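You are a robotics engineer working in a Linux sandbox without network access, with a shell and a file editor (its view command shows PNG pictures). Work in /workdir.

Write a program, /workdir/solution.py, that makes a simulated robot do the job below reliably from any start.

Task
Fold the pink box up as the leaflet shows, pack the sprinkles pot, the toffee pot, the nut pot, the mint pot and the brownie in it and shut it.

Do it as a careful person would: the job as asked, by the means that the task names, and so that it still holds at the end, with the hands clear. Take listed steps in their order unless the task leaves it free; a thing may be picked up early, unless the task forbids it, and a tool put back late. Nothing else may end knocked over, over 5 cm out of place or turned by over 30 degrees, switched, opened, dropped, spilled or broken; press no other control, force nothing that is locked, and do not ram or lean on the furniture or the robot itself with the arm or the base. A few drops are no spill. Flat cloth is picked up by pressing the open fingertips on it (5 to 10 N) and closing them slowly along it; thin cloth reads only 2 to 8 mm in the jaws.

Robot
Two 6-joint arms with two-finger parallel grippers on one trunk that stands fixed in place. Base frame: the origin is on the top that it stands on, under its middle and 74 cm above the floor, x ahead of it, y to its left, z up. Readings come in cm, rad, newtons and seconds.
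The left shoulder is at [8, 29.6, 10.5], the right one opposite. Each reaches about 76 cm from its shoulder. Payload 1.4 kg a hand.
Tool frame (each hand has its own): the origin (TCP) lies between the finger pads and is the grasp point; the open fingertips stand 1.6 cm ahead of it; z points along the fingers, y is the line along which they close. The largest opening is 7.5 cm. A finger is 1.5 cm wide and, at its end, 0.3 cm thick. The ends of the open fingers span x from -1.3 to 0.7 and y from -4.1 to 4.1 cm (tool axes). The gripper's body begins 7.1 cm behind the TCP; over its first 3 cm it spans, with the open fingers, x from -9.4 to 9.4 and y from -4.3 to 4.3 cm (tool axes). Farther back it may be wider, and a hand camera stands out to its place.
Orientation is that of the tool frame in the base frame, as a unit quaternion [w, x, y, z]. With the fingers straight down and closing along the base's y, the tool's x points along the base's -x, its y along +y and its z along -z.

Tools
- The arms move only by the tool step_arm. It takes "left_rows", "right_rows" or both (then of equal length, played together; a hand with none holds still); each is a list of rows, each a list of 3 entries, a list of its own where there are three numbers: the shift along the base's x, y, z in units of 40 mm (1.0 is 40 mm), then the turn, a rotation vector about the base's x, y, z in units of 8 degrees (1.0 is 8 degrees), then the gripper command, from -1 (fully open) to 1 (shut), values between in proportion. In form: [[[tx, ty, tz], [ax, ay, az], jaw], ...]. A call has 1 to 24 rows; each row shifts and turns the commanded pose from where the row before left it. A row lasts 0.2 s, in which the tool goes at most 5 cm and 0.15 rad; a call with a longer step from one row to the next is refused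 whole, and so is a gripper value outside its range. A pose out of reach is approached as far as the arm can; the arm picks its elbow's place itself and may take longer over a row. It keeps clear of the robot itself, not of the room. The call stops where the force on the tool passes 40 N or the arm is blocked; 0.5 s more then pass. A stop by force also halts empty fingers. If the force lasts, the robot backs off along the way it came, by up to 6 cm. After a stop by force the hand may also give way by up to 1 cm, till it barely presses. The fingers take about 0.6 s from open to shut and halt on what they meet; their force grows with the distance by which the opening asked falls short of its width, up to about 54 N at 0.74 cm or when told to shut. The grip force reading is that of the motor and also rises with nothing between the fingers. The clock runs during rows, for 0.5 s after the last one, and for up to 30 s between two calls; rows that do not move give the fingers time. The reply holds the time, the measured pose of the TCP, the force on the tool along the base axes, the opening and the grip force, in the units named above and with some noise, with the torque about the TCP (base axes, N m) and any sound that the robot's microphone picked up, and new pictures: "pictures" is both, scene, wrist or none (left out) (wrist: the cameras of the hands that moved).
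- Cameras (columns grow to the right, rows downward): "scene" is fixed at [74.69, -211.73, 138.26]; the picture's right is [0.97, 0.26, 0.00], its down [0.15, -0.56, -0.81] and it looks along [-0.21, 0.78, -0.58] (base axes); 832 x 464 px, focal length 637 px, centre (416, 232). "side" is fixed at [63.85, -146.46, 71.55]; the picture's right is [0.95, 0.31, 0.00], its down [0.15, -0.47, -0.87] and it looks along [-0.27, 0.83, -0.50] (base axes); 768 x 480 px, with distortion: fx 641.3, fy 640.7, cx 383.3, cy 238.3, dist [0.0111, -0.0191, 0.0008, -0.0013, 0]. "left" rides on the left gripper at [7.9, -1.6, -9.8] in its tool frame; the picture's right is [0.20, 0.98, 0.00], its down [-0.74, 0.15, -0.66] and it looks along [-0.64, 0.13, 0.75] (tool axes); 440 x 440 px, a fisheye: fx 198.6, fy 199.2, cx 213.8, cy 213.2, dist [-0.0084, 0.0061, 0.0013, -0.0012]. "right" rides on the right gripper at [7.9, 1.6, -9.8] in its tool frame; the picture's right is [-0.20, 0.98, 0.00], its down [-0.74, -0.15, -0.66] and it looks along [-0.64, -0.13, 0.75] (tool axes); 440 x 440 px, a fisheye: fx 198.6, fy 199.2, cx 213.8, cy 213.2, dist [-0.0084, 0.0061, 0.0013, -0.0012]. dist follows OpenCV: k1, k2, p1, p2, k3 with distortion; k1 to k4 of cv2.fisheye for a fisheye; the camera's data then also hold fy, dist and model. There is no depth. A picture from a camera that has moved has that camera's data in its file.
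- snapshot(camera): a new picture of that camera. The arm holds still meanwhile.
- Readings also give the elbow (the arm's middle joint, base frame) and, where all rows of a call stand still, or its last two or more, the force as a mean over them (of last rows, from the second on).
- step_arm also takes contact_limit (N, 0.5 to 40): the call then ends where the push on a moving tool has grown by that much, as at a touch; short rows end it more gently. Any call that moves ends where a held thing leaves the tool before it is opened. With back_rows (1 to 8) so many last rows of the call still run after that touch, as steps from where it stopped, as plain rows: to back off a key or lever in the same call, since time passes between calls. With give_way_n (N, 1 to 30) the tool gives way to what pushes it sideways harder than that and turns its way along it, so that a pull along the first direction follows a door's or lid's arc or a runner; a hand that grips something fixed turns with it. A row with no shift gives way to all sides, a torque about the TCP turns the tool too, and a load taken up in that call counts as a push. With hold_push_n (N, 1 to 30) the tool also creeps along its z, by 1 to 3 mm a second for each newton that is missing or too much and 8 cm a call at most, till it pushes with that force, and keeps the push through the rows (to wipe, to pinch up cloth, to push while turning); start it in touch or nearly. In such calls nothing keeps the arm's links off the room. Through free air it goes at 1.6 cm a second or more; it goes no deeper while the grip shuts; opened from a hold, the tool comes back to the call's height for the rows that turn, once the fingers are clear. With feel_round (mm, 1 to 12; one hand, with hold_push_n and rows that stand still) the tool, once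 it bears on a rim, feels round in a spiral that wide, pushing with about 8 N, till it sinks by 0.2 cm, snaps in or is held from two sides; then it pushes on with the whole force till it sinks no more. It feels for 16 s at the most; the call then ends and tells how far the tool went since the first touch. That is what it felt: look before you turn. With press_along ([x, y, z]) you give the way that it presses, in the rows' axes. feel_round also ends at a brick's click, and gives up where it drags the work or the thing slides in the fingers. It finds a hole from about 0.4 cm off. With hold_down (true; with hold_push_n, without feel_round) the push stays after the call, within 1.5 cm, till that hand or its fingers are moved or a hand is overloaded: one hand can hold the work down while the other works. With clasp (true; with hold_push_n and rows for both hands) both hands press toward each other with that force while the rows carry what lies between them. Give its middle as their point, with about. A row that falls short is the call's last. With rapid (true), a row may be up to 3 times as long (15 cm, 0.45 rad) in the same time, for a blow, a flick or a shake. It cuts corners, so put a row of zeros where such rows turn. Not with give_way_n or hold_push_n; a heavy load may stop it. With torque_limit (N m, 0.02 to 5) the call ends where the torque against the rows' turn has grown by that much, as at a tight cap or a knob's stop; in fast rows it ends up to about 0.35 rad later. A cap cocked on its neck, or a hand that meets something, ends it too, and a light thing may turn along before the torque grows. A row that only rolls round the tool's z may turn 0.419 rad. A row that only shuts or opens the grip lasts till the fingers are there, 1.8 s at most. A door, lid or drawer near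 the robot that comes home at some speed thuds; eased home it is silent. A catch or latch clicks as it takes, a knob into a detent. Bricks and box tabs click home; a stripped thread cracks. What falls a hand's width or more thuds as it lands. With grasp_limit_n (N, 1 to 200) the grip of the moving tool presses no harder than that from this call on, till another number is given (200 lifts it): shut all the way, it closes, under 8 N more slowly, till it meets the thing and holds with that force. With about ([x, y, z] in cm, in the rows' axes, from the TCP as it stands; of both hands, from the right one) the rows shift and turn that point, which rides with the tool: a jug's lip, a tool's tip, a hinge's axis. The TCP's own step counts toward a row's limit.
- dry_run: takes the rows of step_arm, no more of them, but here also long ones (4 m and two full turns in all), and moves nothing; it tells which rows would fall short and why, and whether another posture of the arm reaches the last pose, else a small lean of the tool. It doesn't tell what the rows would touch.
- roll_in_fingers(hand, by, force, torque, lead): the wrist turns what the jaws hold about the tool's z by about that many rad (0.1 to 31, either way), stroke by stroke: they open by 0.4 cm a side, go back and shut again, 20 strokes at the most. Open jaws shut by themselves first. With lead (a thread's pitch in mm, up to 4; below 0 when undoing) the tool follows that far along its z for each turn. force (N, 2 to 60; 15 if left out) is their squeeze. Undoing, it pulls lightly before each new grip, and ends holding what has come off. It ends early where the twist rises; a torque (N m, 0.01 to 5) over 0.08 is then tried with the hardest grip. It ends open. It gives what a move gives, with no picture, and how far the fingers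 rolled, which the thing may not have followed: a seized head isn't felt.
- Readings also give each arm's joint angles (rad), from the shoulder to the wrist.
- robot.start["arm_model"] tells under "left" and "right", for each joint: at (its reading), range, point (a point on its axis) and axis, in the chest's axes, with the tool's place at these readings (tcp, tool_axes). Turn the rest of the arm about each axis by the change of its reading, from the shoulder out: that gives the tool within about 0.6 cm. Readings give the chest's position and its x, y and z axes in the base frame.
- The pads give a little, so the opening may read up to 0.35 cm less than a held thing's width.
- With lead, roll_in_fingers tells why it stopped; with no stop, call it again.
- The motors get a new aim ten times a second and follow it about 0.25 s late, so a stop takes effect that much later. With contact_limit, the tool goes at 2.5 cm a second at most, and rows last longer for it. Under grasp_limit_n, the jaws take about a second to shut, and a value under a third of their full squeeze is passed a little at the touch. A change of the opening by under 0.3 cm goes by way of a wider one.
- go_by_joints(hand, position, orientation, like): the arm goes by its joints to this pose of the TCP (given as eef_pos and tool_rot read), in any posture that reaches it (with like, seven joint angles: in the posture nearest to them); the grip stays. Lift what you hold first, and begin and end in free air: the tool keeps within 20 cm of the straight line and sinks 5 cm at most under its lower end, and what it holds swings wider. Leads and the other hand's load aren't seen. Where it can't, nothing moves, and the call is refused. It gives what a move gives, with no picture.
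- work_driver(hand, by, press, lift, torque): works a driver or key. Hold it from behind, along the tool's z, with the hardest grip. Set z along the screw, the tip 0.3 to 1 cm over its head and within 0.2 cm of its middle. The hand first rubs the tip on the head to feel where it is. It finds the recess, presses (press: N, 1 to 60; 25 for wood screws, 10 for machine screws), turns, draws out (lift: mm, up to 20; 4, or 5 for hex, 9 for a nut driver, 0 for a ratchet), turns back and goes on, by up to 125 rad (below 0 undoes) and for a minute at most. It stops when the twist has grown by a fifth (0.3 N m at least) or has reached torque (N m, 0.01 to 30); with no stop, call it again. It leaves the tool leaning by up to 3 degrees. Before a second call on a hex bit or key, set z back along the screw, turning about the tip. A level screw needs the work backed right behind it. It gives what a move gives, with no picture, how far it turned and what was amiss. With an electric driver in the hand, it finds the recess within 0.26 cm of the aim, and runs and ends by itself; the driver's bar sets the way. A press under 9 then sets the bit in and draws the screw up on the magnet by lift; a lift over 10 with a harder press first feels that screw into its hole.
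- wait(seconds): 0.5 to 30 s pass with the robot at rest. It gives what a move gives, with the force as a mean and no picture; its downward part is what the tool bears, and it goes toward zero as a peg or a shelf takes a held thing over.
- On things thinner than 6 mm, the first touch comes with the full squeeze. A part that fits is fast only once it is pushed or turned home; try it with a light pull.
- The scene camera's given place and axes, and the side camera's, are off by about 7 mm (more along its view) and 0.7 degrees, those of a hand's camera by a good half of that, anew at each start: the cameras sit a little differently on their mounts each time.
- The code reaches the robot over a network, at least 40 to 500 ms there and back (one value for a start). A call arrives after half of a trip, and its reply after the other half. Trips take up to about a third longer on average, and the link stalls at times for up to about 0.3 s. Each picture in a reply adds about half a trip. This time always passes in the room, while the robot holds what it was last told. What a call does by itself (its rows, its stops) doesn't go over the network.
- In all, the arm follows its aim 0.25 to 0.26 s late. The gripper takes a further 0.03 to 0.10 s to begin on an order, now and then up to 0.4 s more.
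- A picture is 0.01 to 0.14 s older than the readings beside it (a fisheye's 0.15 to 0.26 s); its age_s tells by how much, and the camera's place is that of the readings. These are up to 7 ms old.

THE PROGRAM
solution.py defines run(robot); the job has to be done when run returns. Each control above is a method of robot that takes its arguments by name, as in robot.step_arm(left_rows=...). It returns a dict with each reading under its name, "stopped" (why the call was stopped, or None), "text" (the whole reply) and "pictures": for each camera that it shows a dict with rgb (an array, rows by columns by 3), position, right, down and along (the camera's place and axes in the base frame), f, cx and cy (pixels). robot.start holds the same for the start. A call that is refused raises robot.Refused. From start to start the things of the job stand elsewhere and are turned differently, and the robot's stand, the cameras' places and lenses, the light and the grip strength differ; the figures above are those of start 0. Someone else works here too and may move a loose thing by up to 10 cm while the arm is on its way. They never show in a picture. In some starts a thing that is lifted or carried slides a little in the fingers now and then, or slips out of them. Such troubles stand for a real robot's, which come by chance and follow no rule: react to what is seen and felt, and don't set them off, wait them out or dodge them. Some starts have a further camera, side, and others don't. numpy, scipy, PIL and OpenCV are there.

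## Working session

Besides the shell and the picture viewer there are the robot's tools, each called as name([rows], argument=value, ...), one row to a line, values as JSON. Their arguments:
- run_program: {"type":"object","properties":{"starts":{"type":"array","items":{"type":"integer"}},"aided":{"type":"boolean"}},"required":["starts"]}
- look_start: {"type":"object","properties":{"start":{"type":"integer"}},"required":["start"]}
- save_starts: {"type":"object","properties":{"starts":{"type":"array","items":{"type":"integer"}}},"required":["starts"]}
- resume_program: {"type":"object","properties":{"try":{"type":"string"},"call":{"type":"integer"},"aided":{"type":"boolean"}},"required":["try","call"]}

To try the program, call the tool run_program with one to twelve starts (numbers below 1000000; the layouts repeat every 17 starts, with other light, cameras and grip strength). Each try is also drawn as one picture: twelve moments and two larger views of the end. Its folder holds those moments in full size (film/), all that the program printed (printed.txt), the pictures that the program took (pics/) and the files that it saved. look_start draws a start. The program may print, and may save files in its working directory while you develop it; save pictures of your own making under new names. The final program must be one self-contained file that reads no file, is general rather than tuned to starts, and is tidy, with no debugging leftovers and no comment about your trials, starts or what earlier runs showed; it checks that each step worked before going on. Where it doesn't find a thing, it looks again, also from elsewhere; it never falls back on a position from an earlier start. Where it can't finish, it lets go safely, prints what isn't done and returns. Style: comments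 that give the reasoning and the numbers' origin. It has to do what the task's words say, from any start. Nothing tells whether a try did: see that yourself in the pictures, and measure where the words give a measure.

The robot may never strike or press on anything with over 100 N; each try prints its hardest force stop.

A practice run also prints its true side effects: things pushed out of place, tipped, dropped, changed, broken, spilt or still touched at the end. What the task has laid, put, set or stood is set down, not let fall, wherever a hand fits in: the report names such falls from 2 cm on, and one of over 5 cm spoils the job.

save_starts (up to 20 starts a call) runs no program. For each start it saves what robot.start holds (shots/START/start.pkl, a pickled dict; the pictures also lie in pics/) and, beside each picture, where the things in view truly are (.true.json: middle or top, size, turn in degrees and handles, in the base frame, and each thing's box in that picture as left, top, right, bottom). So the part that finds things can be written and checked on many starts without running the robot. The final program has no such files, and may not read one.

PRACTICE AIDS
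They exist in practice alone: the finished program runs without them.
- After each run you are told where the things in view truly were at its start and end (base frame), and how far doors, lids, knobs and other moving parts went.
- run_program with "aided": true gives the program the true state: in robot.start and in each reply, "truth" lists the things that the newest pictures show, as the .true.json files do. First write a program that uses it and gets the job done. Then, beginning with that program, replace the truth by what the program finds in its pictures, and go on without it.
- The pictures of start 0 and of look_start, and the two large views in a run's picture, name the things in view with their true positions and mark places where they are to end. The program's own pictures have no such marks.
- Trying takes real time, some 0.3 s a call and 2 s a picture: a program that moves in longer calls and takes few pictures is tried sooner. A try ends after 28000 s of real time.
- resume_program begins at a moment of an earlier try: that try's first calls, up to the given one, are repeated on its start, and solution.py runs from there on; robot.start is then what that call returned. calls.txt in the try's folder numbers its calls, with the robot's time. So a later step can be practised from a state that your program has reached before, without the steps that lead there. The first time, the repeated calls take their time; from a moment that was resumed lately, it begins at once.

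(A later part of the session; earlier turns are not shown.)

```bash
cd /workdir && ls runs | tail -20 && wc -l src/*.py
```

```text
082_start111
082_start112
082_start116
082_start117
082_start121
083_start119
083_start123
083_start126
083_start128
083_start129
083_start132
085_start138
085_start139
085_start142
085_start144
085_start145
085_start147
085_start148
085_start150
085_start152
   173 src/00_head.py
   329 src/10_vision.py
   386 src/20_hand.py
    72 src/24_plan.py
    49 src/25_find.py
    53 src/26_start.py
   127 src/27_things.py
    57 src/28_fallen.py
   397 src/30_fold.py
   221 src/35_pick.py
   143 src/40_lid.py
   163 src/50_job.py
  2170 total
```

```bash
cd /workdir && cat src/35_pick.py
```

```text
# ---------------------------------------------------------------- moving the things
KIT = {'pot': 4, 'brownie': 1}
# Enough to carry a thing, and too little to dent a tub or to crush the cake.
SQUEEZE = {'pot': 12, 'brownie': 8}


def survey(h, views=()):
    """All five things, and the views that show them. If one is missing, the hand looks from other places too."""
    views = list(views)
    # A thing that stands scores 0.9, a pot on its side 0.7, and the table's grain 0.45.
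    for aside_by, higher, least in ((0, 0, 0.72), (-11, 3, 0.65), (9, 6, 0.55)):
        views += [overhead(h, r, b + aside_by, z + higher, tilt) for r, b, z, tilt in h.plan.views]
        if h.leaflet[2] > 25: find_leaflet(h, views)
        things = spot(h, views, (35, -30), 56, KIT, least); DBG('   survey', things)
        if len(things) == 5: return things, views
    raise GiveUp('not all five things are to be seen')


def jaws(camera, pitch):
    """Fingers down and the camera toward this bearing; then the tips swung away from it."""
    return rot(np.cross(Z, heading(camera)), pitch) @ frame(-Z, heading(camera))


def holding(h, thing, R):
    """The TCP's place when the pads, 1.1 cm from their tips, lie just under the thing's top."""
    return thing.p + Z * (floor_at(h, thing.p) + HEIGHT[thing.kind] - 0.65) - 0.5 * R[:, 2]


def off_thing(P, thing):
    """How far points are from a thing, beside it or over it."""
    d = (P - thing.p) @ rot(Z, thing.turn)
    beside = np.hypot(d[:, 0], d[:, 1]) if thing.kind == 'pot' else np.abs(d[:, :2]).max(1)
    return np.maximum(beside - SIZE[thing.kind] / 2, d[:, 2] - HEIGHT[thing.kind] - CARD)


# The hand from below, every 1.5 cm or so: the fingers' roots, the body with its rail, the camera and its stalk.
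UNDERSIDE = np.array([(x, y, -7.1) for x in np.linspace(-9.4, 2, 8) for y in np.linspace(-4.3, 4.3, 7)]
                     + [(x, y, -9) for x in np.linspace(3, 10, 6) for y in (-1, 0.5, 2, 4)]
                     + [(x, y, z) for z in (-4.5, -6) for x in (0.65 * z - 1.7, 0.3 * z, 1.3) for y in (-5, -3, 3, 5)])


def in_the_way(h, thing, things):
    """Functions that tell how far points are from the other things, the box and the arm's foot."""
    return [lambda P, o=o: off_thing(P, o) for o in things if o is not thing] + [h.off_card(), off_foot]


def jaw_room(h, p, R, gap, obstacles):
    """How much room the hand has at this pose and on its way down to it: 0 is none and 1 enough."""
    # Nothing else may get between the jaws either.
    P = p + np.vstack([FINGERS + np.sign(FINGERS * Y) * gap / 2, np.linspace(-Y, Y, 9) * gap / 2, UNDERSIDE]) @ R.T
    free = min([h.off_leaflet(P).min() / 2, (p + BODY @ R.T)[:, 2].min()] + [off(P).min() for off in obstacles])
    for q, Q in ((p, R), hover(p, R, 9)):
        skin = q + SKIN @ Q.T; free = min(free, h.off_other(q, Q, 3) / 3, h.off_leaflet(skin).min() / 1.2, off_mast(skin).min())
    # With the elbow nearly straight, the wrist's friction swings the tips by a centimetre.
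    stretched = max(0, FOREARM_BEND + 0.65 - joints(p + 2 * Z, R)[0][2])
    # The last centimetre of room is worth less than the first.
    free = np.interp(free, (-9, 0, 0.7, 1.6), (-9, 0, 0.75, 1))
    return min(free, margin(p, R) / 0.1, margin(p + 3 * Z, R) / 0.1) - stretched


def best_jaws(h, thing, pitch, gap, obstacles, liked=None):
    """The most room that the jaws can have round a thing, and their axes and roll for it. A roll near the liked one counts more."""
    home = bearing(SHOULDER - thing.p)
    rolls = range(-100, 101, 10) if thing.kind == 'pot' else wrap(thing.turn - home, 90) + np.array([-90, 0, 90])
    def room(roll):
        R = jaws(home + roll, pitch)
        awkward = 0.003 * abs(pitch - 15) + (0.0007 * abs(roll) if liked is None else 0.003 * abs(roll - liked))
        return jaw_room(h, holding(h, thing, R), R, gap, obstacles) - awkward, R, roll
    return max(map(room, rolls), key=lambda r: r[0])


def refind(h, thing, things):
    """Look at a thing from close by; someone may have moved it. Returns whether it is in the picture."""
    view = h.view(); found = spot(h, [view], thing.p, 13, KIT); DBG('   refind', thing, found); seen, strays = [], []
    for new in found:
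        known = min(things, key=new.apart)
        if new.apart(known) > 3.2:
            if new.score > 0.85: strays.append(new)
        elif known not in seen:
            # What stands where a known thing stood is that thing, even if a glint makes it look like the other kind.
            if new.kind != known.kind: new = (spot(h, [view], new.p, 1.5, {known.kind: 1}, 0.5) + [known])[0]
            known.p, known.turn = new.p, new.turn; seen.append(known)
    if thing in seen: return True
    for new in sorted(strays, key=lambda new: (new.kind != thing.kind, new.apart(thing)))[:1]:
        for new in spot(h, [view], new.p, 1.5, {thing.kind: 1}):
            thing.p, thing.turn = new.p, new.turn
            return True
    return False


def floor_at(h, p):
    """The height of what a thing stands on here: the box's base or the table."""
    c, B = h.box(); return CARD if np.abs(B.T @ (p - c)).max() < 9 else 0.0


def move_thing(h, thing, things, goals, failures, over=5.5):
    """Pick a thing up and set it down; after a failure, with the jaws turned otherwise.
    goals() lists the places for it, each with its turn (None: any) and what it counts less than the first."""
    obstacles = in_the_way(h, thing, things)
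    def plan(pitches, liked):
        ways, places = [], goals()
        for pitch in pitches:
            here, R, roll = best_jaws(h, thing, pitch, wide, obstacles, liked)
            for goal, turn, less in places:
                there, Q, _ = best_jaws(h, Thing('pot' if turn is None else thing.kind, goal, turn or 0.0), pitch, loose, obstacles)
                # What is lacking of half the room counts three times.
                ways.append((sum(room + 2 * min(room, 0.5) for room in (here, there)) - less, R, Q, goal, pitch, roll)); ROOM(ways, here, there, less)
        ROOM(ways)
        return max(ways, key=lambda w: w[0])[1:]
    loose, roll = SIZE[thing.kind] + 0.8, (None, None, 60, -60)[failures % 4]
    for _ in range(4):
        wide, was = SIZE[thing.kind] + (1.7 if floor_at(h, thing.p) else 2.2), thing.p
        R, _, _, pitch, roll = plan(range(0, 55, 5), roll); h.travel(*hover(holding(h, thing, R), R, 7.5), 7.5, over=over, grasp_limit_n=200)
        if not refind(h, thing, things): raise Stopped(f'a {thing.kind} is not where it was')
        if np.linalg.norm(thing.p - was) < 1.5: break
    R, Q, goal, *_ = plan((pitch - 5, pitch, pitch + 5), roll); p = holding(h, thing, R)
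    # Stretched out, the arm stops up to 0.6 cm short of what its camera has shown.
    p = p + outward(p) * np.interp(radius(p), (40, 55), (0, 0.6))
    h.travel(*hover(p, R, 6.5 if floor_at(h, thing.p) else 4.4), wide, over=4.4, clear=1.2)
    if not h.descend(p, R, (2.8, 1.8, 0.9, 0), wide): raise Stopped(f'the jaws do not get down round a {thing.kind}')
    h.grip(SQUEEZE[thing.kind])
    if abs(h.opening - SIZE[thing.kind]) > 0.9: raise Stopped(f'the jaws have missed a {thing.kind}')
    high = (h.pose()[0] - p)[2]
    # Where the way is barred or something has got under it, it goes back to where it stood.
    for to, Q in ((goal, Q), (thing.p, R)):
        thing.p, thing.turn, R = to, thing.turn + bearing(Q[:, 0]) - bearing(R[:, 0]), Q; p = holding(h, thing, Q) + high * Z
        try:
            h.travel(*hover(p, Q, over), over=over, clear=5, speed=2.5)
        except Stopped:
            if to is goal and h.holds(): continue
            raise
        # The last correction comes while it is still over the others.
        if h.descend(p, Q, [z for z in (7.3, 4.9, 3.2, 1.9, 0.9, 0) if z < over - 1]): break
    held = h.holds()
    h.go(None, None, loose, rest=1, grasp_limit_n=200, trimmed=True)
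    h.move([(*hover(p, Q, over - 2), None), (*hover(p, Q, 8), 7.5)], speed=2, trimmed=True)
    if thing.p is not goal or not held or not refind(h, thing, things): raise Stopped(f'a {thing.kind} has not got to its place')


def turn_pot(h, pot, things, views):
    """Take a fallen pot across its diameter with the hand leaning one way, and set it down with the hand leaning the other way.
    That makes a quarter turn at most, so a pot that is upside down only gets onto its side."""
    obstacles, others = in_the_way(h, pot, things), [t for t in things if t is not pot]
    def pose(at, axis, R, spare=0.0):
        """The pads lie 0.5 cm off the middle, toward the end that leaves the fingertips more room over the table."""
        return at + Z * (floor_at(h, at) + middle_height(axis) + spare) + math.copysign(0.5, pot.axis[2]) * axis - 0.6 * R[:, 2], R
    def room(p, R): return min(jaw_room(h, p, R, 6.6, obstacles), 3 * lowest(p, R), 0.75)
    def pick():
        fingers = [rot(heading(a), lean) @ -Z for lean in (2, 15, 30, 43) for a in range(0, 360, 20)]
        ways = [pose(pot.p, pot.axis, frame(z, k * pot.axis)) for z in fingers for k in (1, -1)]
        # The fingers should come from the lid's side, or else at least 30 degrees off the axis.
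        return max(ways, key=lambda w: room(*w) - np.interp(w[1][:, 2] @ pot.axis, (-0.6, 0, 0.8, 0.9), (0, 0.5, 0.6, 1.2)))
    for over in (9, 6.5):
        h.travel(*hover(*pick(), over), 7.5, over=over, grasp_limit_n=200); views = views + [h.view()]
        seen = lay_pot(h, views, pot.p, others); pot.p, pot.axis = seen.p, seen.axis; DBG('   lay', seen)
        if pot.axis[2] > 0.9: return
    p, R = pick(); held = R.T @ pot.axis; between_them = math.degrees(math.acos(-held[2]))
    # Let go at a tilt of under 50 degrees, it rocks onto its foot.
    lean = min(44, between_them if between_them < 86 else between_them - 80)
    leans = [rot(Z, a) @ frame(-Z, X) @ rot(Y, math.copysign(lean, held[0])) for a in range(0, 360, 15)]
    places = [q for q in (pot.p, *h.plan.staging) if np.linalg.norm(h.card() * [1, 1, 0] - q, axis=1).min() > 5 and min(np.linalg.norm(t.p - q) for t in others) > 7]
    # If it stays on its side, it is best laid with the lid toward the shoulder.
    ways = [pose(q, Q @ held, Q, 0.15) for q in places or [pot.p] for Q in leans]
    q, Q = max(ways, key=lambda w: room(*w) - 0.2 * outward(w[0]) @ w[1] @ held); DBG('   turn', between_them, lean, room(p, R), room(q, Q), Q @ held)
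    h.travel(*hover(p, R, 5.5), 6.8, over=5.5)
    if not h.descend(p, R, (4.5, 3.3, 1.8, 0.9, 0), 6.8): raise Stopped('the jaws do not get down round a fallen pot')
    h.grip(SQUEEZE['pot'])
    if abs(h.opening - 4.3) > 0.9: raise Stopped('the jaws have missed a fallen pot')
    h.travel(*hover(q, Q, 6.5), over=6.5, clear=5.5, speed=2.5); h.descend(q, Q, (3.2, 1.9, 0.9, 0))
    h.go(None, None, 6.6, rest=3, grasp_limit_n=200, trimmed=True); h.go(*hover(q, Q, 7), speed=2, trimmed=True)


def stand_up(h, search, seats=()):
    """After a mishap: the things as this search finds them, once every pot stands upright again. On these seats in the box they are known to."""
    sure = []
    for _ in range(7):
        things, views = search(h); places = sure + [h.at(*seat, 0) for seat in seats]
        for pot in (t for t in things if t.kind == 'pot' and all(np.linalg.norm(t.p - p) > 2.3 for p in places)):
            seen = lay_pot(h, views, pot.p, [t for t in things if t is not pot]); DBG('   lies', seen)
            # A fallen pot scores 2.4 at least, and clutter up to 1.8.
            if seen.axis[2] < 0.9 and seen.score > 2: break
        else: return things
        pot.p, pot.axis = seen.p, seen.axis; attempt(h, turn_pot, pot, things, views)
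        if pot.axis[2] > 0.9: sure.append(pot.p)
    raise GiveUp('a pot has fallen over and cannot be stood up')


def hand_over(h, thing, things, goals, failures):
    """The same as move_thing, but by the other hand."""
    g = h.other; call_helper(g, h, 0, 26)
    theirs = [Thing(t.kind, MIRROR @ t.p, -t.turn) for t in things]; fetched = theirs[things.index(thing)]
    move_thing(g, fetched, theirs, lambda: [(MIRROR @ p, None, less) for p, _, less in goals()], failures)
    thing.p, thing.turn = MIRROR @ fetched.p, -fetched.turn
    g.make_way()


def park(h):
    """Clear the table where the box is going to be worked."""
    things, views = survey(h); h.plan = type(h.plan)(h)
    spots = [p for p in h.plan.spots if radius(p) < 62 and h.plan.aside(p) > 0.8 and h.off_leaflet(p) > 5.5]
    spots = [p for p in spots if min(h.off_other(*hover(p, upright(p, 15), z)) for z in (1, 8)) > 3 and bare(h, views, p, things)]; DBG('   spots', len(spots))
    def nearest_spot():
        # The open jaws need 1.8 cm between two things, and more at the brownie's corners.
        def crowded(p): return max([0] + [(6.4 if o.kind == thing.kind else 7.4) - np.linalg.norm(p - o.p) for o in things if o is not thing])
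        # The other hand cannot get past the first one's foot.
        free = [p for p in spots if mover is move_thing or radius(MIRROR @ p) < 45]
        if not free or min(map(crowded, free)) > 1: raise GiveUp('there is no room to set the things aside')
        # The fingers that fold the right front ear pass low over the corner of a patch.
        ear = h.plan.ears[0] + h.plan.ears[1] @ [13, -13, 0]
        def cost(p): return radius(p) + 0.4 * np.linalg.norm(p - thing.p) + 40 * crowded(p) + 20 * (np.linalg.norm(p - ear) < 6)
        return [(min(free, key=cost), None, 0)]
    failures, done = 0, []
    while failures < 6:
        todo = sorted((t for t in things if h.plan.aside(t.p) < 0 and t not in done), key=lambda t: radius(t.p)); h.things = things
        if not todo: return
        thing = todo[0]; done.append(thing)
        # The mast stands at a bearing of 101 degrees, 31 cm from the shoulder, and the arm cannot reach behind it.
        mover = hand_over if bearing(thing.p - SHOULDER) > 85 and thing.p[1] > 0 else move_thing
        if not attempt(h, mover, thing, things, nearest_spot, failures): things, failures = stand_up(h, survey), failures + 1
    raise GiveUp('the things cannot be set aside')
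```

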